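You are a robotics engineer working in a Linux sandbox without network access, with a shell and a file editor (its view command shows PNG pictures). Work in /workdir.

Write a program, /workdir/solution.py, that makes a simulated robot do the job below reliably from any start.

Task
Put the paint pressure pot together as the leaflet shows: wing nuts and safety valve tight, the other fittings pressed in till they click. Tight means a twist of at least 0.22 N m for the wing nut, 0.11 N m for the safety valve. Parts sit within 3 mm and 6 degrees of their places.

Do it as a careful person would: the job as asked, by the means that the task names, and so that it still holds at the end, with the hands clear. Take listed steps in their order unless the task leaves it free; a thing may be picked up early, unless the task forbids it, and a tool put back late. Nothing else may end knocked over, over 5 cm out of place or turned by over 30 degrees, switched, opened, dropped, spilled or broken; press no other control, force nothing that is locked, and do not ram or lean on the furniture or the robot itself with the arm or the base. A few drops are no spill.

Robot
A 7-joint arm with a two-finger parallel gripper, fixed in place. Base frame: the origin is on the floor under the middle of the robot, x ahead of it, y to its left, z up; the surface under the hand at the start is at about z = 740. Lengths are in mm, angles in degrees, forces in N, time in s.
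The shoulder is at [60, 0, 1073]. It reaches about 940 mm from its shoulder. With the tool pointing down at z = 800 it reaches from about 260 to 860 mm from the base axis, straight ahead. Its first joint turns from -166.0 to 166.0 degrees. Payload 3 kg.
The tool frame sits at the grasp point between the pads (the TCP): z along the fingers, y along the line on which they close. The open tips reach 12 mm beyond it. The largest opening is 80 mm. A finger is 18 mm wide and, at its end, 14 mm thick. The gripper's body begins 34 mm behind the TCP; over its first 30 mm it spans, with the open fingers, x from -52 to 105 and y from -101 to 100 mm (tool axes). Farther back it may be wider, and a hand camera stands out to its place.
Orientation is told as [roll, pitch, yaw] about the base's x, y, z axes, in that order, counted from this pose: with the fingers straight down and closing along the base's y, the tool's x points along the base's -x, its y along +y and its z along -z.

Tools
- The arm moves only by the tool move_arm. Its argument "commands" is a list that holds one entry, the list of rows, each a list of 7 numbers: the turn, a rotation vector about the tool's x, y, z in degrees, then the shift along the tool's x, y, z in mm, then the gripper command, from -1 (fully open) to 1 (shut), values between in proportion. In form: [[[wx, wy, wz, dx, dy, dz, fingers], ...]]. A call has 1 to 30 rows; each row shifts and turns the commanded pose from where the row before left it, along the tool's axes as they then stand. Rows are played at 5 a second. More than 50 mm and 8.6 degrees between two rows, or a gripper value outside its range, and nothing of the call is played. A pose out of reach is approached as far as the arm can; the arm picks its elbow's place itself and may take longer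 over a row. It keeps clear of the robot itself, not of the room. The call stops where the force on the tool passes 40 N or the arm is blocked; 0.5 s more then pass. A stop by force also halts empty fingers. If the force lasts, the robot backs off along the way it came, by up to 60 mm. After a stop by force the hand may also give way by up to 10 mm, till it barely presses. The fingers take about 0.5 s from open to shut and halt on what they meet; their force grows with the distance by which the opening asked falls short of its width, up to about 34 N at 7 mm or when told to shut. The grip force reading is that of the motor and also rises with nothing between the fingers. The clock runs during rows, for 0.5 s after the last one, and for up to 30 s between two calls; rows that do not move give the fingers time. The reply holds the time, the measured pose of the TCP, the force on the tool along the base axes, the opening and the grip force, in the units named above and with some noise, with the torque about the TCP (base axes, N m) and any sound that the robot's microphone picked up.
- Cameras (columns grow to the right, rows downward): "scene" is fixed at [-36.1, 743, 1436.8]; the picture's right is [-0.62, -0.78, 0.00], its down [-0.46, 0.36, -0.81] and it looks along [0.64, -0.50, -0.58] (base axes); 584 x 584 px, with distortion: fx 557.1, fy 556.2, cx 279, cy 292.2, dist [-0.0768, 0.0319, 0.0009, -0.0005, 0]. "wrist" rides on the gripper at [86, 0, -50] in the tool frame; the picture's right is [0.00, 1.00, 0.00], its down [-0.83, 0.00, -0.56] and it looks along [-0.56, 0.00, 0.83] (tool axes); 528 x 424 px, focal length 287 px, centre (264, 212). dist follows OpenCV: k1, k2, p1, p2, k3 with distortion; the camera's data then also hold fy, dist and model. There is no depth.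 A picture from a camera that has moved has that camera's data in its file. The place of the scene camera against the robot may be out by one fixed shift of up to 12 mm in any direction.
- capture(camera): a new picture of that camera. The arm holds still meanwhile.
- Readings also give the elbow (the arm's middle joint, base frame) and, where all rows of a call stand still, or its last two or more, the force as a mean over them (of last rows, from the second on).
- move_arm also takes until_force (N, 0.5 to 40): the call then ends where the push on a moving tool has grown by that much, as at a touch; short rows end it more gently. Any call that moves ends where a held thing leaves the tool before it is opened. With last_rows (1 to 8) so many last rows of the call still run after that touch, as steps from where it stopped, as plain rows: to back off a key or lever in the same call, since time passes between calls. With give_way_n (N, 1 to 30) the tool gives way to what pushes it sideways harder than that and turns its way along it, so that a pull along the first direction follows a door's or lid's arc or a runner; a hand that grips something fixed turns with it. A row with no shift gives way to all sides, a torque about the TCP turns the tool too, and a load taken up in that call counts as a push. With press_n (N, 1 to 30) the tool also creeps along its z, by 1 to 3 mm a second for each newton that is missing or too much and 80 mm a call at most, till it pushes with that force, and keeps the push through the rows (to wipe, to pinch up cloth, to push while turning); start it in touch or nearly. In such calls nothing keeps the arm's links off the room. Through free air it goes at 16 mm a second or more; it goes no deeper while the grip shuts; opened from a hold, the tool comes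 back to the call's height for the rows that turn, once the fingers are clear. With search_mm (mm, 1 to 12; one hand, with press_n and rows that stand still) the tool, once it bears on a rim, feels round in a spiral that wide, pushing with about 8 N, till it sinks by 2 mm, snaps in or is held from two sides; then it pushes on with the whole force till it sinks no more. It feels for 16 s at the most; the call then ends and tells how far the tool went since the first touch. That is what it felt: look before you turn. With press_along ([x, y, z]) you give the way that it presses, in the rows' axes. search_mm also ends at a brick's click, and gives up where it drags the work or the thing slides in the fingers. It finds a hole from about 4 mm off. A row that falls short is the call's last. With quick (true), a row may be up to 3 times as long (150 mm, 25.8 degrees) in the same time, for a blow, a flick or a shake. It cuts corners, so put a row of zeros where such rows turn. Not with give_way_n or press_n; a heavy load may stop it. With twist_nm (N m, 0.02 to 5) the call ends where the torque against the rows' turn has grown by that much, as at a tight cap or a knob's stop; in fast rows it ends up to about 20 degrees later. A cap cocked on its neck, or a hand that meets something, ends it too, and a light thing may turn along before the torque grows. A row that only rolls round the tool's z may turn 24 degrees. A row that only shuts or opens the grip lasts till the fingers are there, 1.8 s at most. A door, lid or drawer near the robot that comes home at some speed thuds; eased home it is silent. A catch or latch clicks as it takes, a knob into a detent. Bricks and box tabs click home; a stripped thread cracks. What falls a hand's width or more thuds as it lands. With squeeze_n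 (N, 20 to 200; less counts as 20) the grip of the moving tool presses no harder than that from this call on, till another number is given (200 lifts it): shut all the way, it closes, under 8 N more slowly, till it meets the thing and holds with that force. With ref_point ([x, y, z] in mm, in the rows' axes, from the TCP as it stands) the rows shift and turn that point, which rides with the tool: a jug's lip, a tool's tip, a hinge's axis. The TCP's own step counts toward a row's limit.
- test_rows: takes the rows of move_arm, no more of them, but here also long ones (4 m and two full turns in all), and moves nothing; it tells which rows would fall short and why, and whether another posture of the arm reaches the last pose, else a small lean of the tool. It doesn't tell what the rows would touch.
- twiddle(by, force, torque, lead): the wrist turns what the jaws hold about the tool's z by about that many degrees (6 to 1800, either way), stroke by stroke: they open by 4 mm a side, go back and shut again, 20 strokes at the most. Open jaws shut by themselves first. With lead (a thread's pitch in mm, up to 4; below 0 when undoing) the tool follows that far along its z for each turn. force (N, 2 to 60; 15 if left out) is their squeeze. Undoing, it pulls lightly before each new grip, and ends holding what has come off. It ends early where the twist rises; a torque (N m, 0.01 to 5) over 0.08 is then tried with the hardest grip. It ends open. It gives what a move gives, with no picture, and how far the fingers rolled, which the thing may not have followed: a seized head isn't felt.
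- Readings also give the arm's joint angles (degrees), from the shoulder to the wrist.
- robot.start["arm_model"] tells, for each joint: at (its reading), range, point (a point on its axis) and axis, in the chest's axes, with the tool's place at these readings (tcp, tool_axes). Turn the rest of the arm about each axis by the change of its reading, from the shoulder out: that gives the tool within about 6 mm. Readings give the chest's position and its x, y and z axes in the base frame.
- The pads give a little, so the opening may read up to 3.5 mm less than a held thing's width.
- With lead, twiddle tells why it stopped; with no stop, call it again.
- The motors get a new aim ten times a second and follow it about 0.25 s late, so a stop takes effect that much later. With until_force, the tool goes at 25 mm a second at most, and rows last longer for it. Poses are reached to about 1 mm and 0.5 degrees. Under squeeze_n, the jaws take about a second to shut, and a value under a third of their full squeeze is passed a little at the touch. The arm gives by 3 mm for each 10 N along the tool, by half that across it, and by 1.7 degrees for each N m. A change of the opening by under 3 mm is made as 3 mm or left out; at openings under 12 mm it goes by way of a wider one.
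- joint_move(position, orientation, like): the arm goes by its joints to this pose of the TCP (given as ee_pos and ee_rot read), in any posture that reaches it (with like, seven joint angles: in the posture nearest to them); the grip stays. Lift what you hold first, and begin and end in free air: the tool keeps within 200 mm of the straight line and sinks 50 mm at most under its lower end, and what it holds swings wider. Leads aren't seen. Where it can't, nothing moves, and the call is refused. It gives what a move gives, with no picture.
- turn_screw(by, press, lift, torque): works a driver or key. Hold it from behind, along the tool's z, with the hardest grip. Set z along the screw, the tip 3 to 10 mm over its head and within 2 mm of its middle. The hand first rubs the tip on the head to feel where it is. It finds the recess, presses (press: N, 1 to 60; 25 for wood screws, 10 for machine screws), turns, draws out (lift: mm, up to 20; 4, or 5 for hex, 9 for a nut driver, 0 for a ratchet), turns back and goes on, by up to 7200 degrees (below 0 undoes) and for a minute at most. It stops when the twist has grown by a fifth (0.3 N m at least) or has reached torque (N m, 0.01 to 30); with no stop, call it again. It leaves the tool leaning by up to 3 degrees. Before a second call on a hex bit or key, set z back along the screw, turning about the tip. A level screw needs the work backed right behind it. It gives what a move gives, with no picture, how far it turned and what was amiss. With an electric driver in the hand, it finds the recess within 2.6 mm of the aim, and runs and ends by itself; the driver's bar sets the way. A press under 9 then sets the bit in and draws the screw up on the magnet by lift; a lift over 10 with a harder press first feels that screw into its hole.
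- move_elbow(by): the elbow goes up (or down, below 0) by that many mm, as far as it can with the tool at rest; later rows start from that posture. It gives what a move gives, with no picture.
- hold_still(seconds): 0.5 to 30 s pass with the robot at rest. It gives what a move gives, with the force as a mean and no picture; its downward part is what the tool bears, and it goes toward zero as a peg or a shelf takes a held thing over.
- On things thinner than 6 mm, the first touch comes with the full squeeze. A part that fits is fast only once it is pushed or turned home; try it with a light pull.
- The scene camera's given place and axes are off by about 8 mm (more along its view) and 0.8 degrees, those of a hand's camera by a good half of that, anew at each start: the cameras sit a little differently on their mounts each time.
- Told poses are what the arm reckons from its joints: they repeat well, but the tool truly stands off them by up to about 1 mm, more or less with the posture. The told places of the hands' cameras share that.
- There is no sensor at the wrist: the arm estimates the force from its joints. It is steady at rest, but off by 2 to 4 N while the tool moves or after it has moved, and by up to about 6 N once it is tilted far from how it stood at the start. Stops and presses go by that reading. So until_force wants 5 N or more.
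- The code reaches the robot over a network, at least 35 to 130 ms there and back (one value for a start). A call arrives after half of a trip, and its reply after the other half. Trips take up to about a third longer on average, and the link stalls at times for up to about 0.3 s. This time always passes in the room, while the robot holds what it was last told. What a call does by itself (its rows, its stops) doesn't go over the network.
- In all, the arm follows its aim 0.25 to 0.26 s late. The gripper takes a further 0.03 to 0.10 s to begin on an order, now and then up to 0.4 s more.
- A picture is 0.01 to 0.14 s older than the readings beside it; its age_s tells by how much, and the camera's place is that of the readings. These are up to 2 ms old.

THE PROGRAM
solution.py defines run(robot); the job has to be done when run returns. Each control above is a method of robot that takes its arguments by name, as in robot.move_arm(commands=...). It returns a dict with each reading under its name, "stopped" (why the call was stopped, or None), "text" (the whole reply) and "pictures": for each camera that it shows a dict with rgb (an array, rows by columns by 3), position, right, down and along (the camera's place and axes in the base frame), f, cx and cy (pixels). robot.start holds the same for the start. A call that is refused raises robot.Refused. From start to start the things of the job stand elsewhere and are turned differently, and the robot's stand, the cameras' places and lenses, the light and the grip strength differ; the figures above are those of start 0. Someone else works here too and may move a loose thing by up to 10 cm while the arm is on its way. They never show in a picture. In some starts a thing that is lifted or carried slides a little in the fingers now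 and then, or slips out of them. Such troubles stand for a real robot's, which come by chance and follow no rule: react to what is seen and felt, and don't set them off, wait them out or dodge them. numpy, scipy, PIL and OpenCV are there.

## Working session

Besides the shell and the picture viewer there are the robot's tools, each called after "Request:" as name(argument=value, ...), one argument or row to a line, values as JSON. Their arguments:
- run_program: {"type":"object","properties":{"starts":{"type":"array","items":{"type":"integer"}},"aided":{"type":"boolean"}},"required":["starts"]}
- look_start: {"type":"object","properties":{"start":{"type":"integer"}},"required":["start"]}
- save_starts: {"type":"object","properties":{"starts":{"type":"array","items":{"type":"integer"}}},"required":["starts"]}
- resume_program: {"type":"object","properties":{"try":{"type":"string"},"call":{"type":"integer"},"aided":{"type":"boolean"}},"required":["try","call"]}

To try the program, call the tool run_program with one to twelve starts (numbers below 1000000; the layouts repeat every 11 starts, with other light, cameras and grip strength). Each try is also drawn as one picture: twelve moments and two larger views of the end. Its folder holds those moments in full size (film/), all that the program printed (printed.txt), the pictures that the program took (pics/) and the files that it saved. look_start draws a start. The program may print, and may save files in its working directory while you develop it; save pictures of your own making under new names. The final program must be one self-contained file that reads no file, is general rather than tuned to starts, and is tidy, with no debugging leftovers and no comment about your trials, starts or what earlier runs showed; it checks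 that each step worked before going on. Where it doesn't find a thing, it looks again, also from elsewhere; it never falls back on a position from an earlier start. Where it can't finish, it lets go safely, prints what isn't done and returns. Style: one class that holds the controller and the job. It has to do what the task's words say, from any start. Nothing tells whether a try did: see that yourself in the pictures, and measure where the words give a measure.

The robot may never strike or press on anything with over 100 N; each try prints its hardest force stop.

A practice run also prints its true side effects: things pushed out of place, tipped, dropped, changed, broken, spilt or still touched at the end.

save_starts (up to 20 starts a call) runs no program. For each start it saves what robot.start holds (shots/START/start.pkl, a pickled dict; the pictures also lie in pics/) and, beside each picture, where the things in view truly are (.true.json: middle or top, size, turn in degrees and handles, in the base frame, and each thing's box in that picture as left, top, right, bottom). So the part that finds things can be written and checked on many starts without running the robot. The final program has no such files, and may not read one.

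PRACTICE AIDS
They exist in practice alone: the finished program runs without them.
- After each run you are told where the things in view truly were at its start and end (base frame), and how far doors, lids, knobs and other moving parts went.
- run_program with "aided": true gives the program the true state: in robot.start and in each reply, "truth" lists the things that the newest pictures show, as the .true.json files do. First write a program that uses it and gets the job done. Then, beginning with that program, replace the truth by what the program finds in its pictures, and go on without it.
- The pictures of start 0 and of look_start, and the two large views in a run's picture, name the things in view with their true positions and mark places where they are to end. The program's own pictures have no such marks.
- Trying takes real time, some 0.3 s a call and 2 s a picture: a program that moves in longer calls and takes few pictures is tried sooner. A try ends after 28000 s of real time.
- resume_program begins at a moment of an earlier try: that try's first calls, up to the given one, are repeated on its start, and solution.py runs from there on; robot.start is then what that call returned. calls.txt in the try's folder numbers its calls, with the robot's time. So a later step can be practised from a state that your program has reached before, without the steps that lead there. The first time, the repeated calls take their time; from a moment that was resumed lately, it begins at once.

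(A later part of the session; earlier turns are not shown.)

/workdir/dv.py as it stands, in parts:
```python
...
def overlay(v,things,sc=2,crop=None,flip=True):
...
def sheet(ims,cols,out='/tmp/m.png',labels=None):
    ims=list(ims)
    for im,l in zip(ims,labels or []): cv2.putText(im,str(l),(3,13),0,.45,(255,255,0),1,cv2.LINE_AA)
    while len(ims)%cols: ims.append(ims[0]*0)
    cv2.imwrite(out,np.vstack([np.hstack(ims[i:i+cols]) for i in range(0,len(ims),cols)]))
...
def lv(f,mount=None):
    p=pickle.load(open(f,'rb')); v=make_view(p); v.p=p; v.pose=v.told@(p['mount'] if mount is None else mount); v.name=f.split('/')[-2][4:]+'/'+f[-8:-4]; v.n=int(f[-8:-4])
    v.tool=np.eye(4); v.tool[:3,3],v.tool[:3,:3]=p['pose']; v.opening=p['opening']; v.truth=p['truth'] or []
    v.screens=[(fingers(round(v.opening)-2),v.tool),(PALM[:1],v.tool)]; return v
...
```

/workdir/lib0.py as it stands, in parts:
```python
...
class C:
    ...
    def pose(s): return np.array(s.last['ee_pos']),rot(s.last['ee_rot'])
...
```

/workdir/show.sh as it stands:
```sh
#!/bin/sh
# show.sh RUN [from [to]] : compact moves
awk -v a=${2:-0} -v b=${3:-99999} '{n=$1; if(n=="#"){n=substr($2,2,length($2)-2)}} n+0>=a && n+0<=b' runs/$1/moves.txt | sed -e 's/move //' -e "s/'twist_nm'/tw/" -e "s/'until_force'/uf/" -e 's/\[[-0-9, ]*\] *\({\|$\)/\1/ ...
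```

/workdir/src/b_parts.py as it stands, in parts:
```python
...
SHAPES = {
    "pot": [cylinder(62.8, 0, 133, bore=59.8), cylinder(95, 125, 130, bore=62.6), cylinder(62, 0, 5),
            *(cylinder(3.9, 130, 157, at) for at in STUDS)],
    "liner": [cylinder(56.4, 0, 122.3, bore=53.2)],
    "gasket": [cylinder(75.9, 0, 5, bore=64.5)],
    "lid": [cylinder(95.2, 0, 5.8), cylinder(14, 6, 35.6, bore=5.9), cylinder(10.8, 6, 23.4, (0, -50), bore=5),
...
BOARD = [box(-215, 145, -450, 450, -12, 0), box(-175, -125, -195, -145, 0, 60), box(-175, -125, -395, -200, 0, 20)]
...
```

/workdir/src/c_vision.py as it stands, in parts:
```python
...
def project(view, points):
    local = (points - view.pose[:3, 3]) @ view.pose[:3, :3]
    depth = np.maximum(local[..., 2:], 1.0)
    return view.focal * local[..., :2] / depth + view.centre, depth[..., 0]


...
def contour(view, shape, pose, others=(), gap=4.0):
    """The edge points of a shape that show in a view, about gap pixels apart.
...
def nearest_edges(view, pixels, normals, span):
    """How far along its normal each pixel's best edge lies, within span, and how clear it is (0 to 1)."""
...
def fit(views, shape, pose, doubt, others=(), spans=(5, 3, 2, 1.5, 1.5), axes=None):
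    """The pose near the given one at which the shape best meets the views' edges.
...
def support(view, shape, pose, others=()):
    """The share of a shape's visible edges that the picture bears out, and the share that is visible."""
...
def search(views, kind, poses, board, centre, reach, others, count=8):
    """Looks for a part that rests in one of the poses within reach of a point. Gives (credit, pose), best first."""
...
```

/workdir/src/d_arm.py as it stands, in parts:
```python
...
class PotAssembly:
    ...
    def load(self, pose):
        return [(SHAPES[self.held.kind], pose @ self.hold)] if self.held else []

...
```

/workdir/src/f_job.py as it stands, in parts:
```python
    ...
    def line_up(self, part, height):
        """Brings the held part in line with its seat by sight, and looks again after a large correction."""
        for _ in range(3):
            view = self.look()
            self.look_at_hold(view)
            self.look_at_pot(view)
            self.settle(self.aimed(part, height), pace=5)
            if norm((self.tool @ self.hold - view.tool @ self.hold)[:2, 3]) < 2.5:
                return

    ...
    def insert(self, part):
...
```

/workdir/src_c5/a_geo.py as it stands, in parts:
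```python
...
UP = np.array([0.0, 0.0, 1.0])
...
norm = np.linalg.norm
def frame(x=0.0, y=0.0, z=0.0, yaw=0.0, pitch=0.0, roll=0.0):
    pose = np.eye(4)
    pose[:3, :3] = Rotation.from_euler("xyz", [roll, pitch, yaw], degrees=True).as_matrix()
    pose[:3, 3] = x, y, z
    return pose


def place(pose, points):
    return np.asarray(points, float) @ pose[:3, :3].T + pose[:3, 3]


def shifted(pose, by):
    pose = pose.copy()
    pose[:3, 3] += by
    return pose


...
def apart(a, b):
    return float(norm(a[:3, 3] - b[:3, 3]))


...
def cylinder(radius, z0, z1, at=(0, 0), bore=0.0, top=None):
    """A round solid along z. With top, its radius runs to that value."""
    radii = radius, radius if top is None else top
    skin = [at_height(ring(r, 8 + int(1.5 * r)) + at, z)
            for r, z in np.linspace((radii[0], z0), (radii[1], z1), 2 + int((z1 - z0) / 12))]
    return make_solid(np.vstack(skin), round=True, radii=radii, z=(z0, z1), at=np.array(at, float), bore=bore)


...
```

View /workdir/runs/032_start59/film.png

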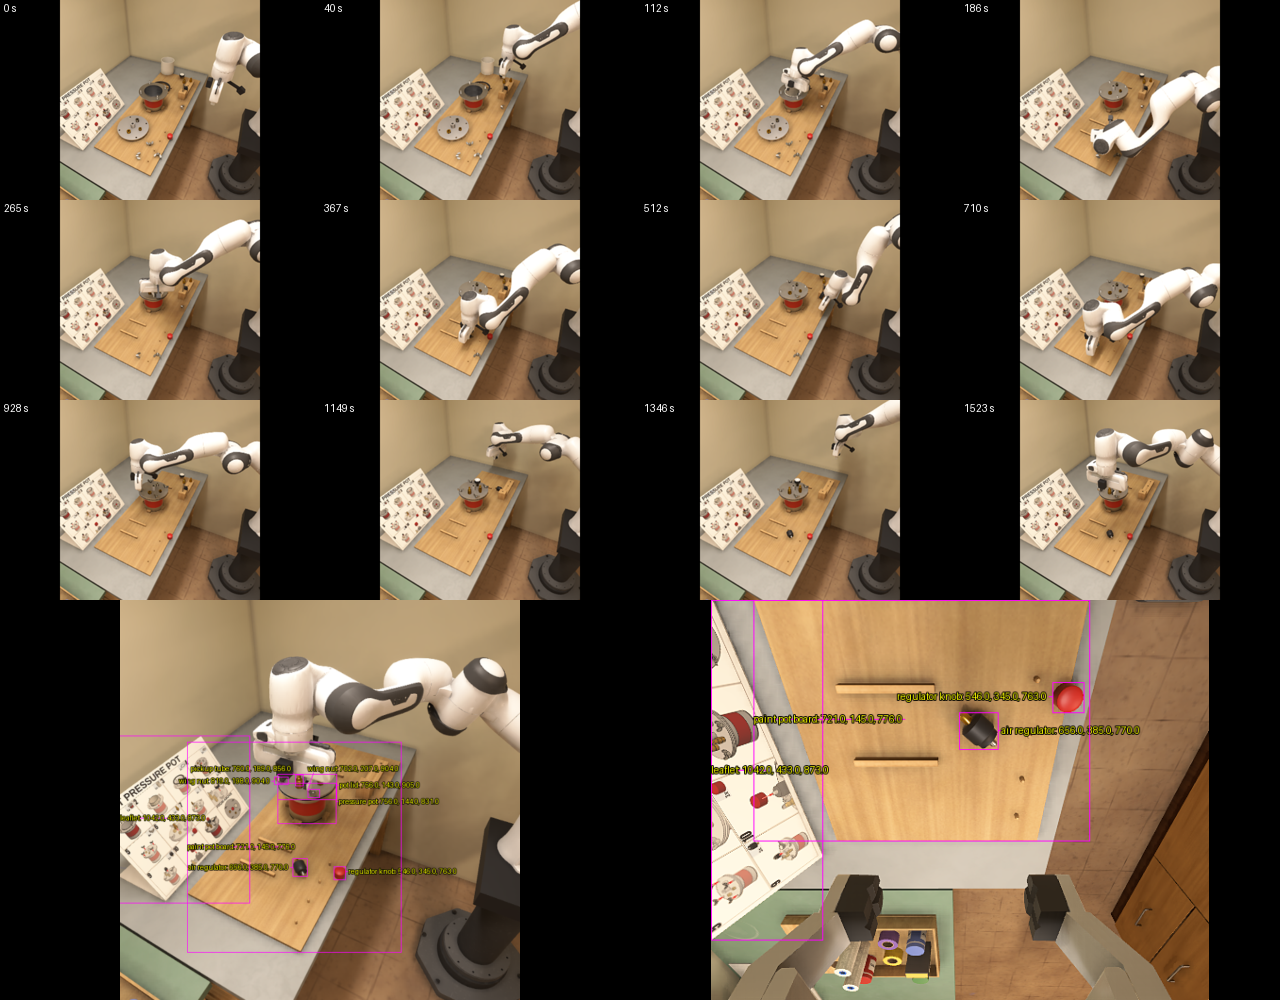

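```bash
cd /workdir && grep 'look_at_pot\|STATE' runs/032_start59/log.txt | sed -e 's/ ERR.*(true/ (/' -e 's/look_at_pot//' | awk '/STATE/{print prev; print $0} {prev=$0}' | cut -c1-90 | paste - - ; W=200 ./show.sh 032_start59 538 546 | grep -v refit; grep -n "^6[234][0-9] " runs/032_start59/moves.txt | grep -v capture | cut -c1-260 | tail -22
```

```text
	[25] STATE survey t 46.1 cpu 48
[50]  [756.1 146.6 752. ] t0.0 y0.2 ( t0 y-90.0)	[50] STATE liner t 116.0 cpu 53
[67]  [756.4 147.  752. ] t0.0 y0.2 ( t0 y-90.0)	[67] STATE gasket t 138.4 cpu 55
[82]  [756.8 146.7 752. ] t0.0 y0.6 ( t0 y-90.0)	[82] STATE lid t 161.2 cpu 58
[163]  [756. 147. 752.] t0.0 y0.2 ( t0 y-90.0)	[163] STATE nut t 325.5 cpu 65
[253]  [757.4 147.7 752. ] t0.0 y-0.2 ( t0 y-90.0)	[253] STATE nut t 503.8 cpu 72
[339]  [756.7 147.4 752. ] t0.0 y-0.2 ( t0 y-91.0)	[339] STATE nut t 688.7 cpu 84
[418]  [756.9 147.3 752. ] t0.0 y-0.3 ( t0 y-91.0)	[418] STATE nut t 872.9 cpu 94
[429]  [756.1 145.7 752. ] t0.0 y-3.5 ( t0 y-94.0)	[429] STATE nut t 891.7 cpu 95
[438]  [756.5 145.7 752. ] t0.0 y-4.0 ( t0 y-94.0)	[438] STATE nut t 906.2 cpu 96
[447]  [756.2 145.9 752. ] t0.0 y-3.8 ( t0 y-94.0)	[447] STATE nut t 923.0 cpu 96
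[458]  [756.5 145.7 752. ] t0.0 y-3.8 ( t0 y-94.0)	[458] STATE nut t 939.8 cpu 97
[491]  [757.  146.3 752. ] t0.0 y-4.1 ( t0 y-95.0)	[491] STATE valve t 1006.6 cpu 99
[514]  [756.9 146.4 752. ] t0.0 y-4.1 ( t0 y-95.0)	[514] STATE tube t 1042.7 cpu 101
[535]  [756.4 145.6 752. ] t0.0 y-4.1 ( t0 y-95.0)	[535] STATE gauge t 1074.4 cpu 103
538 2  t 1079.5 [607.7, -86.4, 832.1] [0.0, 0.1, 60.3] F [-0.3, 0.3, 0.4] T [-0.09, 0.09, -0.05] op 55.6 0.0 
539 3  t 1080.7 [608.1, -87.0, 809.7] [0.0, 0.1, 60.3] F [0.1, -0.7, 1.6] T [0.02, 0.02, -0.04] op 55.6 0.2 
540 8 {uf: 9} t 1082.8 [607.6, -87.0, 791.5] [0.0, 0.1, 60.3] F [0.9, -0.7, 1.5] T [0.0, 0.19, 0.02] op 55.6 0.1 
541 1  t 1084.3 [607.6, -86.9, 791.4] [0.0, 0.1, 60.3] F [0.6, -0.5, 1.8] T [-0.02, 0.17, 0.03] op 35.4 40.1 
542 5 {uf: 18} t 1085.8 [607.6, -87.6, 810.8] [0.0, 0.1, 60.3] F [-0.6, -0.5, -0.9] T [0.04, 0.03, 0.01] op 35.4 40.2 
543 7  t 1087.8 [681.3, -87.3, 811.1] [0.0, 0.1, 60.3] F [-0.8, -0.9, 0.2] T [0.07, 0.04, 0.0] op 35.4 40.3 
# [543] pick regulator op 35.4 hold [ 0.1 -0.  34.8] [0.01, 0.0, -1.0]
544 capture 
# [544] look_at_hold 0.51 [-0.3 -0.1 34.3] [ 0.  -0.4  0. ] ERR [ 1.2  2.4 -0. ] (true t0 y-90.0)
545 15  t 1090.1 [682.7, -85.0, 988.5] [-0.2, -0.1, 59.8] F [0.0, -1.3, 1.8] T [0.12, -0.04, -0.13] op 0.0 28.7 {'row 6: the held thing left the tool; the commanded pose is now the measured one', 'sto
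# [545] TROUBLE in bring the regulator slipped out of the fingers
546 1  t 1091.1 [682.7, -85.2, 988.5] [-0.2, -0.1, 59.8] F [-0.5, -1.2, 1.1] T [0.14, -0.1, -0.14] op 12.0 0.1 
1112:621 move 11  t 1348.8 [586.1, 17.7, 1000.3] [0.1, 0.2, 0.1] F [-0.5, -1.4, 2.0] T [0.03, 0.0, -0.1] op 54.0 0.1 [25, 1, -23, 128, 1, 51, 1] 
1114:623 move 11  t 1351.7 [586.2, 278.0, 1001.0] [0.2, -0.2, 0.3] F [1.1, -1.8, 1.0] T [0.19, 0.04, -0.1] op 54.0 0.1 [37, 12, -9, 114, 2, 54, 26] 
1116:625 move 10  t 1354.3 [584.7, 537.4, 999.5] [-0.3, 0.2, 0.0] F [0.1, -0.9, 0.6] T [-0.01, 0.01, -0.01] op 54.0 0.0 [49, 43, -6, 66, 4, 72, 44] 
1123:627 move 29  t 1390.7 [535.9, 197.9, 998.0] [-28.2, 19.9, 122.8] F [-0.5, 0.4, 0.5] T [-0.08, 0.13, -0.09] op 56.9 0.0 [29, -6, -10, 146, -58, 13, -55] 
1124:628 move 19  t 1395.8 [510.8, 41.1, 828.2] [0.0, 50.0, -179.9] F [-1.3, -0.2, 2.3] T [0.02, 0.13, -0.05] op 56.9 0.1 [116, -27, -119, 151, -162, 37, -36] 
1125:629 move  {'by': 150} t 1396.7 [510.9, 41.0, 828.2] [-0.1, 50.0, 180.0] F [0.2, 0.7, 1.8] T [-0.02, 0.29, -0.23] op 56.9 0.1 [120, -25, -122, 150, -163, 36, -33] {'out of reach, approached as far as the arm can': 'row 1'}
1130:631 move 29  t 1405.3 [513.5, 40.9, 980.1] [-3.4, -5.9, 29.5] F [-0.4, -0.5, 1.6] T [0.15, 0.07, 0.0] op 56.9 0.0 [52, -16, -48, 147, -20, 38, -10] 
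1131:632 move 6  t 1407.0 [514.7, 40.3, 980.3] [0.0, -0.1, 5.0] F [0.2, -1.3, -0.9] T [0.19, 0.06, 0.01] op 56.9 0.0 [52, -12, -47, 142, -12, 46, 9] 
1133:634 move 19  t 1411.5 [514.2, 39.9, 980.0] [0.1, 0.0, 125.3] F [-0.3, -1.3, 1.2] T [0.15, 0.08, 0.0] op 56.9 0.1 [72, -20, -66, 142, -24, 49, -102] 
1136:636 move 13  t 1420.5 [696.7, -243.1, 1029.6] [0.0, 0.0, 90.0] F [-0.5, -0.3, 0.0] T [-0.01, 0.02, 0.06] op 56.9 0.0 [118, -37, -126, 88, -32, 71, -93] 
1138:638 move 10  t 1423.2 [697.3, 17.8, 1030.7] [0.0, 0.0, 90.0] F [-0.7, -0.4, 0.5] T [0.07, -0.08, -0.03] op 56.9 0.0 [130, -31, -119, 100, -29, 67, -70] 
1140:640 move 10  t 1425.9 [694.8, 276.7, 1030.2] [0.1, 0.0, 90.2] F [0.4, 0.5, 1.2] T [-0.1, 0.02, -0.03] op 56.9 0.1 [159, -45, -118, 84, -40, 76, -46] 
1141:641 move  {'by': 150} t 1426.9 [695.0, 276.3, 1030.2] [0.1, -0.1, 90.1] F [-0.6, -0.6, 0.6] T [0.04, 0.07, -0.04] op 56.9 0.1 [163, -40, -125, 84, -33, 73, -49] {'out of reach, approached as far as the arm can': 'row 1'}
1143:643 move 9  t 1428.6 [678.9, 356.0, 1030.3] [-0.2, -0.2, 90.7] F [0.6, 0.2, 0.5] T [0.04, 0.16, -0.04] op 56.9 0.1 [164, -69, -92, 75, -69, 93, -32] {'out of reach, approached as far as the arm can': 'row 4 (row 4: joint 1 at its end (1 is at the shoulder
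1144:644 move  {'by': 150} t 1429.4 [678.8, 356.1, 1030.3] [-0.1, -0.2, 90.7] F [0.5, 0.1, 0.5] T [0.05, 0.15, -0.04] op 56.9 0.0 [164, -69, -92, 75, -69, 93, -32] {'out of reach, approached as far as the arm can': 'row 1'}
1146:645 move 9 {'until_force': 15} t 1431.6 [681.0, 351.4, 1054.2] [-0.1, -0.2, 90.2] F [-0.5, 0.4, 1.3] T [-0.11, 0.09, 0.11] op 56.9 0.1 [164, -66, -93, 72, -66, 94, -33] {'out of reach, approached as far as the arm can': 'row 8 (row 8: joint 1 at its end (
1147:646 move 19  t 1436.0 [694.3, -243.6, 1027.9] [-0.1, -0.1, 89.9] F [-1.1, -1.3, 1.7] T [0.02, -0.23, 0.0] op 56.9 0.0 [106, -72, -86, 85, -72, 95, -78] 
1148:647 move  {'by': 150} t 1438.3 [694.0, -242.9, 1029.0] [-0.1, -0.2, 89.8] F [-0.2, 0.1, 0.7] T [-0.02, -0.03, 0.04] op 56.9 0.1 [140, -27, -157, 90, -11, 66, -104] 
1150:649 move 10  t 1441.0 [696.0, 16.9, 1029.5] [-0.1, 0.0, 90.3] F [0.5, 0.6, 0.3] T [0.11, 0.08, 0.05] op 56.9 0.1 [139, -24, -132, 101, -20, 64, -76] 
```

```bash
cd /workdir && python3 - <<'P'
import re,pickle,numpy as np
print(pickle.load(open('shots/0/start.pkl','rb'))['arm_model']['range'])
for r in ('032_start59','032_start67','028_start32','023_start0'):
    J=[];N=[]
    for l in open(f'runs/{r}/moves.txt'):
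        m=re.search(r'\[((?:-?\d+, ){6}-?\d+)\]',l)
        if m and l[0]!='#': J.append(eval(m[1])); N.append(int(l.split()[0]))
    J=np.array(J);N=np.array(N); k=N<600
    print(r,J[k].min(0),J[k].max(0)); print('  j3',J[::25,2].tolist()); print('  elbow calls',[l.split()[0] for l in open(f'runs/{r}/moves.txt') if "'by'" in l])
P
grep -v 'refit\|look_at_pot\|hunt' runs/032_start67/log.txt | awk '{n=substr($1,2,length($1)-2)+0} n>=150 && n<=225 || n>=295 && n<=400' | sed -e 's/array//' -e 's/  */ /g' | grep -v 'plan_grip\|feel' | cut -c1-150
```

```text
[[-164.0, 164.0], [-99.0, 99.0], [-164.0, 164.0], [6.0, 174.0], [-164.0, 164.0], [-33.0, 179.0], [-209.0, 119.0]]
032_start59 [ -26    1  -29   47  -41   -5 -178] [ 51  72  33 145  19  85  82]
  j3 [-11, 13, 8, -3, 19, -13, -2, -16, -4, 18, -10, 9, 30, 14, -11, 1, -10, 10, -2, -2, 29, -9, -129, -92]
  elbow calls ['629', '641', '644', '647', '652', '655', '658', '663', '666', '669', '674', '677', '680', '685', '688', '690', '693', '696', '701', '704', '707']
032_start67 [ -22   -6  -26   61  -58   18 -179] [ 50  67  38 137  16  85  87]
  j3 [-7, 3, 3, 3, 18, 4, 27, 23, 4, 21, 12, 1, 31, 7, 14, -7, 28, -10, -4, 24, 6, 8, 5, 156]
  elbow calls ['670']
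028_start32 [ -26    0  -25   45  -91    7 -189] [ 58  73  35 131  18  83  92]
  j3 [2, 16, -4, 15, 12, -10, 25, -14, -7, 12, 7, -24, 14, 3, 17, -10, -13, 1, 6, -6, -11, 14, 13, 8]
  elbow calls []
023_start0 [ -39   -7  -22   61  -76   18 -170] [ 49  63  45 141  17  72  96]
  j3 [9, 21, 21, 15, -8, 29, 2, -20, -10, 10, 22, 35, -11, 35, 34, 34, 28, 16]
  elbow calls []
[150] sight nut [-0.5 0.1 -0.1] t0.3 y3.1 ERR [0.3 1.4 0. ] (true t0 y3.0)
[150] inspect nut
[150] STATE nut t 322.1 cpu 67
[152] locate nut True [551.2 177.5 760.1] t90.9 y-13.1 ERR [ 0.6 0.7 -0. ] (true t90 y-14.0)
[158] pick nut op 13.3 hold [-0.1 17.5 4.1] [-0.0, -1.0, 0.01]
[162] put_down
[164] locate nut True [638.8 337.7 759.9] t90.1 y52.5 ERR [ 0.6 0.9 -0.1] (true t90 y53.0)
[170] pick nut op 38.8 hold [-13.7 2.5 4.2] [0.99, -0.17, 0.0]
[170] TROUBLE in stand_up there is no free place on the board
[172] look_at_hold 0.69 [-14.9 4. 3.6] [-18.2 -87.5 0. ] ERR [1. 0.9 0.2] (true t89 y55.0)
[172] TROUBLE in bring the nut can't be fitted as it is held
[177] put_down
[177] set_aside
[179] locate nut True [577.3 316.7 760.1] t90.1 y45.1 ERR [1.1 0.8 0.1] (true t90 y45.0)
[186] TROUBLE in pick the nut slipped out of the fingers
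[192] look_for nut [574. 325.7 766.1] t122.9 y-164.4 ERR [0.4 0.6 0.1] (true t123 y-164.0)
[194] locate nut True [577.5 397.7 759.7] t91.7 y94.3 ERR [ 0.5 1.7 -0.6] (true t90 y95.0)
[202] pick nut op 12.9 hold [-3.4 17.4 4.5] [0.17, -0.98, 0.04]
[206] put_down
[208] locate nut True [647.4 345.5 760. ] t90.1 y43.4 ERR [1. 1.4 0. ] (true t90 y43.0)
[214] pick nut op 40.1 hold [-13.7 -0.1 4.4] [1.0, -0.0, -0.0]
[214] TROUBLE in stand_up there is no free place on the board
[219] put_down
[219] set_aside
[221] locate nut True [638.9 346.8 760.1] t90.0 y46.3 ERR [0.9 1.1 0.1] (true t90 y46.0)
[299] pick nut op 37.7 hold [ 2.9 -0.6 -2. ] [-0.83, 0.14, 0.53]
[303] put_down
[305] locate nut True [583. 306.8 765.4] t126.5 y50.1 ERR [-0.2 2.1 -1.2] (true t123 y50.0)
[313] TROUBLE in pick the nut slipped out of the fingers
[319] look_for nut [601.6 317.3 766.4] t123.0 y-145.2 ERR [1.2 1. 0.4] (true t123 y35.0)
[322] locate nut True [601.8 316.9 766. ] t127.7 y-145.4 ERR [ 1.8 0.2 -0.8] (true t123 y35.0)
[329] pick nut op 40.8 hold [-11.5 0.2 -1.6] [0.79, -0.0, 0.61]
[329] TROUBLE in stand_up there is no free place on the board
[334] put_down
[334] set_aside
[336] locate nut True [580.7 315.3 766.1] t127.5 y43.5 ERR [ 0.8 2. -0.7] (true t123 y-136.0)
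[344] pick nut op 40.8 hold [-13.1 -0.4 -1.7] [0.8, -0.0, 0.61]
[344] TROUBLE in stand_up there is no free place on the board
[346] look_at_hold 0.68 [-14.9 1. -1.3] [ -2.2 -120.2 0. ] ERR [0.2 1. 0. ] (true t121 y-136.0)
[346] TROUBLE in bring the nut can't be fitted as it is held
[351] put_down
[351] set_aside
[353] locate nut True [578.7 316.5 765.5] t126.2 y45.5 ERR [-0.1 1.1 -1.1] (true t123 y-135.0)
[360] pick nut op 40.8 hold [-13.8 0. -1.1] [0.81, 0.0, 0.59]
[367] stand_up [597.8 435.2 752. ] t0.0 y-156.8
[369] locate nut True [598.9 432.2 765.7] t122.6 y36.2 ERR [ 1.4 0.6 -0.3] (true t123 y-144.0)
[371] locate nut True [597.8 433.5 764.9] t126.6 y37.0 ERR [ 0. 2.3 -1.7] (true t123 y-144.0)
[378] pick nut op 40.8 hold [-13.7 1. -0.8] [0.8, -0.0, 0.6]
[385] stand_up [597.8 435.2 752. ] t0.0 y-156.8
[387] locate nut True [600.6 433.3 765.3] t122.4 y23.0 ERR [ 1.3 0.7 -0.6] (true t123 y-157.0)
[389] locate nut True [599.5 435.2 764.2] t126.6 y23.8 ERR [ 0. 3. -2.4] (true t123 y-157.0)
[396] pick nut op 40.8 hold [-13.1 0.3 0.1] [0.8, 0.0, 0.6]
[397] TROUBLE in stand_up the nut slipped out of the fingers
```

```bash
cd /workdir && for r in "179 186" "305 313" "360 369" "389 412"; do W=170 ./show.sh 032_start67 $r | grep -v 'refit\|hunt\|capture' | sed -e 's/ T \[[^]]*\]//' -e 's/array//' -e 's/  */ /g' ; echo; done
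```

```text
# [179] locate nut True [577.3 316.7 760.1] t90.1 y45.1 ERR [1.1 0.8 0.1] (true t90 y45.0)
# [179] plan_grip nut 24 (([589.3, 304.7, 764.8, 0. , -0. , 0. , 105.2]), 54, 'stand', 6)
180 2 t 393.9 [589.2, 305.2, 804.8] [-0.2, 0.1, 135.2] F [-0.7, 0.1, -0.3] op 54.7 0.1 
181 3 t 395.1 [589.2, 304.4, 782.8] [-0.2, 0.1, 135.2] F [0.9, 1.5, 0.7] op 54.7 0.1 
182 8 {uf: 9} t 397.3 [589.0, 304.4, 764.7] [0.2, 0.0, 135.2] F [0.5, -0.3, 0.9] op 54.7 0.1 
183 4 {uf: 5} t 398.6 [588.9, 304.6, 764.2] [0.2, 0.0, 134.7] F [0.3, -0.7, 1.1] op 54.7 0.0 {'row 3: the force on the tool changed by as much as wa
184 1 t 400.1 [588.9, 304.6, 764.2] [0.2, 0.0, 134.7] F [0.3, -0.4, 0.5] op 39.4 28.4 
185 5 {uf: 18} t 401.7 [588.9, 304.3, 783.9] [0.2, 0.0, 134.7] F [1.2, 0.6, -1.3] op 39.4 29.1 
186 6 t 403.1 [621.3, 304.8, 854.3] [0.1, 0.0, 134.7] F [-3.7, 0.8, -3.1] op 0.0 22.6 {'row 4: the held thing left the tool; the commanded pose i
# [186] TROUBLE in pick the nut slipped out of the fingers

# [305] locate nut True [583. 306.8 765.4] t126.5 y50.1 ERR [-0.2 2.1 -1.2] (true t123 y50.0)
# [305] plan_grip nut 24 (([593.4, 298. , 764.8, 0. , -0. , 0. , 110.8]), 54, 'stand', 6)
306 2 t 699.0 [593.0, 298.0, 804.1] [0.0, -0.2, 140.2] F [0.1, 1.0, -0.2] op 53.7 0.1 
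307 3 t 700.2 [594.4, 298.1, 783.2] [0.0, -0.2, 140.1] F [0.9, -0.1, 3.0] op 53.7 0.1 
308 2 t 701.2 [593.0, 298.5, 782.6] [0.2, 0.3, 139.6] F [0.7, 0.0, 2.2] op 53.7 0.1 
309 8 {uf: 9} t 703.4 [593.4, 297.6, 765.2] [0.0, -0.2, 140.1] F [-1.0, -1.3, 0.6] op 53.7 0.0 
310 5 {uf: 5} t 704.8 [593.9, 297.7, 764.3] [0.0, -0.1, 140.1] F [-1.3, -1.1, 0.9] op 53.7 0.5 {'row 4: the force on the tool changed by as much as wa
311 1 t 706.3 [593.8, 297.6, 764.3] [0.0, -0.1, 140.1] F [-1.3, -1.3, 0.4] op 40.8 28.9 
312 5 {uf: 18} t 707.9 [594.0, 297.3, 784.0] [0.0, -0.1, 140.1] F [-1.1, -0.4, -1.0] op 40.8 28.5 
313 5 t 709.3 [631.1, 297.3, 864.5] [-0.4, -0.1, 140.2] F [-0.9, -0.3, -1.5] op 0.0 19.8 {'row 5: the held thing left the tool; the commanded pose
# [313] TROUBLE in pick the nut slipped out of the fingers

360 5 t 827.3 [631.0, 306.6, 804.3] [0.0, -0.2, 134.6] F [-0.7, -0.8, -2.5] op 40.8 28.6 
# [360] pick nut op 40.8 hold [-13.8 0. -1.1] [0.81, 0.0, 0.59]
361 9 t 830.0 [608.0, 411.3, 829.6] [-0.5, 0.2, 113.4] F [0.6, -0.6, -0.8] op 40.8 29.1 
362 8 t 832.2 [608.4, 412.0, 808.8] [0.4, 49.9, 113.3] F [-0.4, -3.2, -0.8] op 40.8 29.4 
363 4 t 833.6 [607.8, 411.2, 777.7] [0.4, 49.9, 113.3] F [-0.9, -0.1, 1.7] op 40.3 27.3 
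364 12 {uf: 5} t 836.1 [608.1, 410.8, 770.1] [-0.3, 49.9, 112.8] F [-3.0, -0.7, 4.2] op 40.3 26.9 {'row 10: the force on the tool changed by as much 
365 20 t 840.8 [599.1, 431.5, 771.5] [-0.3, 50.4, 113.3] F [0.1, -2.8, 1.3] op 40.3 27.6 
366 1 t 841.6 [599.2, 431.5, 771.6] [-0.3, 50.4, 113.2] F [0.1, -2.8, 1.5] op 60.4 0.0 
367 10 t 844.2 [601.6, 426.2, 833.2] [0.2, -0.3, 112.7] F [1.6, -0.2, -2.0] op 60.4 0.1 
# [367] stand_up [597.8 435.2 752. ] t0.0 y-156.8
# [367] plan_grip nut 3 (([597.8, 435.2, 768. , 0. , -0. , 0. , -15.8]), 36, 'fit', 6)
# [367] plan_grip nut 76 (([578.2, 350.1, 764.8, 0. , -0. , 0. , -24.2]), 46, 'lay', 6)
# [367] plan_grip nut 3 (([597.8, 435.2, 768. , 0. , -0. , 0. , -15.8]), 36, 'fit', 6)
368 15 t 848.5 [598.1, 434.8, 827.4] [-0.1, 0.1, 23.1] F [-1.1, 0.8, -1.0] op 36.4 0.0 
# [369] locate nut True [598.9 432.2 765.7] t122.6 y36.2 ERR [ 1.4 0.6 -0.3] (true t123 y-144.0)
# [369] plan_grip nut 26 (([607.4, 420.6, 764.8, 0. , -0. , 0. , 88.7]), 54, 'stand', 6)
# [369] plan_grip nut 26 (([607.4, 420.6, 764.8, 0. , -0. , 0. , 88.7]), 54, 'stand', 6)
# [369] plan_grip nut 75 (([578.2, 350.1, 764.8, 0. , -0. , 0. , -24.2]), 46, 'lay', 6)
# [369] plan_grip nut 26 (([607.4, 420.6, 764.8, 0. , -0. , 0. , 88.7]), 54, 'stand', 6)

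# [389] locate nut True [599.5 435.2 764.2] t126.6 y23.8 ERR [ 0. 3. -2.4] (true t123 y-157.0)
# [389] plan_grip nut 24 (([604.9, 422.7, 764.8, 0. , -0. , 0. , 75.5]), 54, 'stand', 6)
390 2 t 897.2 [604.2, 422.2, 805.7] [0.2, -0.2, 113.5] F [0.7, 0.5, -0.7] op 54.7 0.1 
391 3 t 898.4 [605.0, 423.0, 782.6] [-0.2, -0.2, 113.1] F [0.9, -0.3, -1.5] op 54.7 0.0 
392 8 {uf: 9} t 900.8 [605.4, 422.9, 765.2] [0.1, 0.2, 113.4] F [-0.8, 1.3, 0.6] op 54.7 0.0 
393 5 {uf: 5} t 902.5 [605.3, 423.4, 764.0] [0.1, 0.2, 113.4] F [-0.1, 1.0, 0.2] op 54.7 0.2 {'row 5: the force on the tool changed by as much as wa
394 1 t 904.0 [605.0, 423.3, 764.3] [0.0, 0.2, 113.4] F [-0.8, 1.4, -2.1] op 40.8 29.2 
395 5 {uf: 18} t 905.6 [605.1, 422.8, 783.7] [0.0, 0.2, 113.4] F [-0.5, 0.7, -2.9] op 40.8 28.6 
396 4 t 907.0 [632.0, 422.7, 783.8] [0.1, 0.2, 113.3] F [2.0, 1.3, -1.0] op 40.8 29.4 
# [396] pick nut op 40.8 hold [-13.1 0.3 0.1] [0.8, 0.0, 0.6]
397 5 t 908.4 [607.0, 413.2, 830.1] [-0.2, -0.2, 113.3] F [1.5, 0.2, -2.8] op 0.0 20.2 {'row 5: the held thing left the tool; the commanded pose is 
# [397] TROUBLE in stand_up the nut slipped out of the fingers
398 1 t 909.5 [607.2, 413.3, 830.1] [-0.1, -0.2, 113.3] F [1.6, 0.7, -2.4] op 12.1 0.1 
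399 9 {uf: 15} t 911.9 [607.7, 412.8, 869.9] [-0.1, -0.3, 113.3] F [0.1, 2.2, -0.9] op 12.1 0.1 
400 15 t 915.6 [604.4, 417.7, 980.2] [0.0, -0.2, 37.5] F [1.5, 0.2, -1.1] op 12.1 0.1 
402 19 t 920.1 [605.0, 416.6, 980.0] [0.1, 0.1, 157.2] F [-1.0, -0.9, -0.7] op 12.1 0.0 
# [403] look_for nut [625.2 428.5 751.2] t0.6 y36.1 ERR [ 1.3 0.6 -0.7] (true t0 y-144.0)
# [403] plan_grip nut 3 (([625.2, 428.5, 767.2, 0. , -0. , 0. , -1. ]), 36, 'fit', 6)
# [403] plan_grip nut 76 (([578.2, 350.1, 764.8, 0. , -0. , 0. , 155.8]), 46, 'lay', 6)
# [403] plan_grip nut 3 (([625.2, 428.5, 767.2, 0. , -0. , 0. , -1. ]), 36, 'fit', 6)
404 22 t 938.9 [625.6, 428.7, 826.8] [-0.1, 0.2, 36.3] F [1.0, 0.9, -1.0] op 36.0 0.1 
# [405] locate nut True [625.5 428. 751.9] t1.0 y35.6 ERR [ 1.5 0.2 -0. ] (true t0 y-144.0)
# [405] plan_grip nut 1 (([625.5, 428. , 767.9, 0. , 0. , -0. , -1.5]), 36, 'fit', 6)
406 2 t 941.2 [625.2, 427.9, 807.9] [0.3, -0.1, 35.7] F [1.2, 0.8, -0.3] op 36.0 0.1 
407 3 t 942.4 [624.8, 428.1, 786.0] [-0.2, 0.1, 35.8] F [0.8, 0.6, 1.5] op 36.0 0.1 
408 2 t 943.4 [626.3, 427.5, 786.0] [0.3, 0.0, 35.2] F [0.9, 2.3, 0.4] op 36.0 0.1 
409 2 t 944.4 [625.8, 428.5, 785.6] [-0.2, 0.1, 35.8] F [1.5, 0.7, 0.4] op 36.0 0.1 
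410 8 {uf: 9} t 946.6 [625.3, 427.5, 768.2] [-0.2, 0.1, 35.8] F [1.9, 2.5, 0.2] op 36.0 0.1 
411 1 t 947.6 [625.3, 427.4, 768.2] [0.3, 0.0, 35.7] F [0.5, 1.8, -0.3] op 16.2 28.7 
412 5 {uf: 18} t 949.3 [624.6, 427.7, 788.1] [0.3, 0.0, 35.7] F [0.9, 0.8, -3.4] op 16.2 28.7 
# [412] pick nut op 16.2 hold [-0.5 0. 16.3] [-0.01, 0.0, -1.0]
```

```bash
cd /workdir && cat > /tmp/v.py <<'P'
import sys; sys.path.insert(0,'/workdir')
from dv import *
ims=[]
for n in (548,551,575,590,603,605):
    try: v=lv(f'runs/032_start59/v{n:04d}.pkl')
    except Exception as e: print(e); continue
    t=[t for t in v.truth if t['name']=='air regulator']
    if not t: continue
    print(n,t[0]['centre'],t[0]['tilt'],t[0]['yaw'])
    c=np.array(t[0]['centre'],float); d=norm(c-v.pose[:3,3]); sc=max(1,round(d/45))
    ims.append(overlay(v,[],sc,(c,200)))
sheet(ims,3)
P
python3 /tmp/v.py; ls runs/032_start59/v05[4-9]*.pkl runs/032_start59/v060*.pkl | tr '\n' ' '
```

```text
[Errno 2] No such file or directory: 'runs/032_start59/v0548.pkl'
551 [657.0, -91.0, 772.0] 79 -101.0
575 [657.0, -91.0, 772.0] 79 -101.0
590 [667.0, 379.0, 770.0] 90 52.0
603 [656.0, 385.0, 770.0] 90 -132.0
605 [656.0, 385.0, 770.0] 90 -132.0
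runs/032_start59/v0544.pkl runs/032_start59/v0549.pkl runs/032_start59/v0551.pkl runs/032_start59/v0553.pkl runs/032_start59/v0555.pkl runs/032_start59/v0557.pkl runs/032_start59/v0559.pkl runs/032_start59/v0561.pkl runs/032_start59/v0563.pkl runs/032_start59/v0565.pkl runs/032_start59/v0567.pkl runs/032_start59/v0569.pkl runs/032_start59/v0571.pkl runs/032_start59/v0573.pkl runs/032_start59/v0575.pkl runs/032_start59/v0588.pkl runs/032_start59/v0590.pkl runs/032_start59/v0603.pkl runs/032_start59/v0605.pkl runs/032_start59/v0607.pkl 
```

View /tmp/m.png

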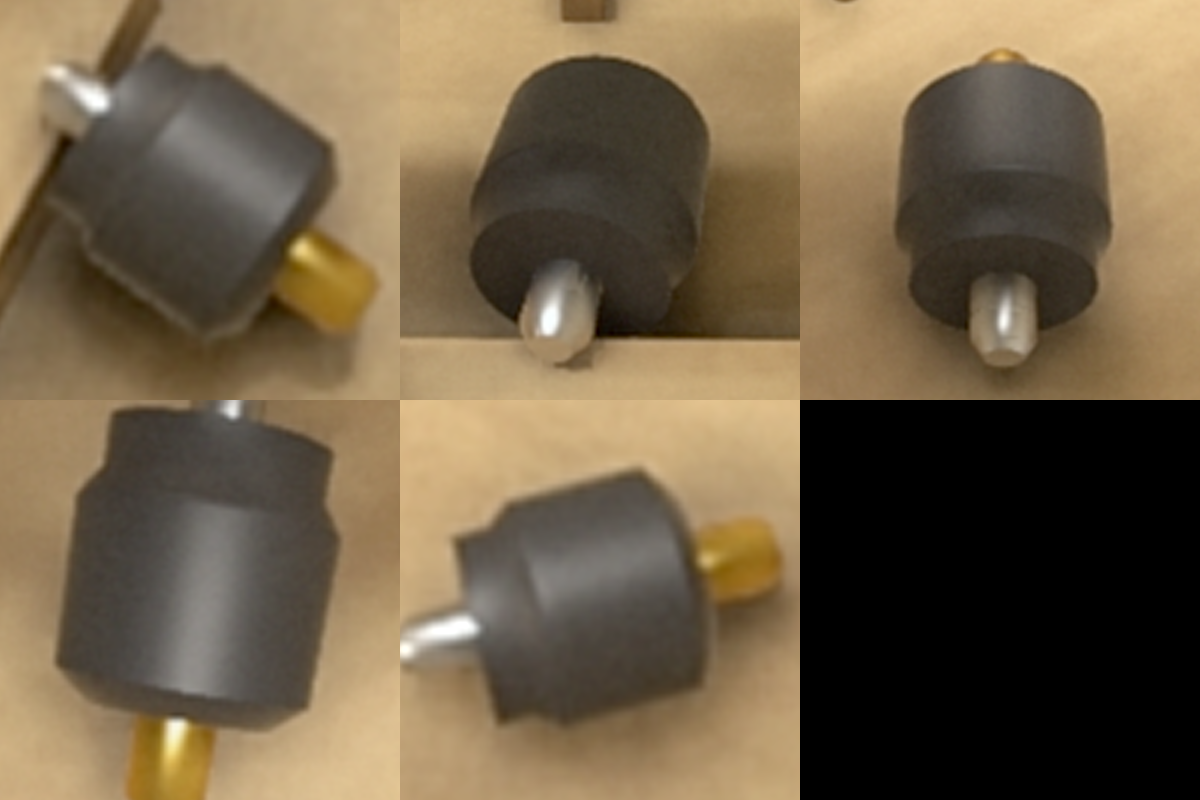

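```bash
cd /workdir && cat > t16.py <<'P'
from dv import *
def shape(q):
    rs,z0,rc,z1,rb,z2,z3,rt,z4,rsh,z5,z6,rtip,zs=q
    return [cylinder(rb,z1,z2),cylinder(rc,z0,z1,top=rb),cylinder(rb,z2,z3,top=rt),cylinder(rt,z3,z4),cylinder(rs,zs,z0),cylinder(rsh,z4,z5),cylinder(rsh,z5,z6,top=rtip)]
q=np.array([5.8,14,15,17.5,18.1,40,43,15,50,5,59.5,62,3,0.])
S=[]
for grp in ((549,551,573,575),(588,590),(603,605,607)):
    V=[lv(f'runs/032_start59/v{n:04d}.pkl') for n in grp]
    t=[t for t in V[-1].truth if t['name']=='air regulator'][0]; print(t['size'] if 'size' in t else t)
    R=frame(yaw=t['yaw'],roll=t['tilt']) if t['tilt']>=89 else frame(yaw=80,roll=101)
    T=shifted(R,np.array(t['centre'])-R[:3,2]*31)
    for v in V:
        T2=fit([v],shape(q),T,(2,2,2,2,2,2)); s=support(v,shape(q),T2); print(v.n,np.round(s,2))
        if s[1]>.6 and s[0]>.3: S.append([v,T2])
for r,n in (('028_start32',550),('032_start59',544),('032_start59',537)):
    v=lv(f'runs/{r}/v{n:04d}.pkl'); t=[t for t in v.truth if t['name']=='air regulator'][0]; T=frame(*(np.array(t['centre'])-UP*31))
    if n==537: v.screens.append((BOARD,v.p['board']))
    T=fit([v],shape(q),T,(2,2,1,1,1,1)); S.append([v,T]); print(n,support(v,shape(q),T))
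def score(q):
    sh=shape(q); tot=0
    for v,T in S:
        P,N,_=contour(v,sh,T,gap=1.5); m,c=nearest_edges(v,project(v,P)[0],N,2); tot+=(c*np.exp(-.5*(m/1.0)**2)).mean()
    return tot/len(S)
for it in range(4):
    for i in range(len(q)):
        C=[q+np.eye(len(q))[i]*d for d in (-1.2,-.6,-.25,0,.25,.6,1.2)]; q=max(C,key=score)
    for s in S: s[1]=fit([s[0]],shape(q),s[1],(1,1,1,1,1,1),spans=(2,1.5))
    print(q.round(1).tolist(),round(score(q),3))
print([round(support(v,shape(q),T)[0],2) for v,T in S]); print([round(support(v,SHAPES['regulator'],T)[0],2) for v,T in S])
sheet([overlay(v,[(shape(q),T)],max(1,round(apart(T,v.pose)/55)),(place(T,(0,0,31)),160)) for v,T in S[-8:]],4)
P
python3 t16.py
```

```text
[36.0, 36.0, 62.0]
549 [0.43 1.  ]
551 [0.22 1.  ]
573 [0. 0.]
575 [0.3 1. ]
[36.0, 36.0, 62.0]
588 [0.59 1.  ]
590 [0.62 1.  ]
[36.0, 36.0, 62.0]
603 [0.44 1.  ]
605 [0.39 1.  ]
607 [0.45 1.  ]
550 (0.5304898345917979, np.float64(0.7271727172717272))
544 (0.5364978839666454, np.float64(0.6951364175563464))
537 (0.5310039842602864, np.float64(1.0))
[5.2, 14.0, 15.0, 17.5, 18.1, 39.8, 44.2, 15.0, 50.0, 5.0, 59.2, 62.2, 3.0, 0.0] 0.531
[5.2, 14.0, 15.0, 17.5, 18.1, 39.8, 44.4, 15.0, 50.0, 5.0, 59.2, 62.2, 3.0, 0.2] 0.535
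[5.2, 14.0, 15.2, 17.5, 18.1, 39.8, 44.4, 15.0, 50.0, 5.0, 59.2, 62.2, 3.0, 0.2] 0.535
[5.2, 14.0, 15.2, 17.5, 18.1, 39.8, 44.4, 15.0, 50.0, 5.0, 59.2, 62.2, 3.0, 0.2] 0.536
[0.42, 0.62, 0.66, 0.42, 0.41, 0.48, 0.55, 0.59, 0.55]
[0.45, 0.52, 0.59, 0.36, 0.34, 0.43, 0.39, 0.45, 0.53]
```

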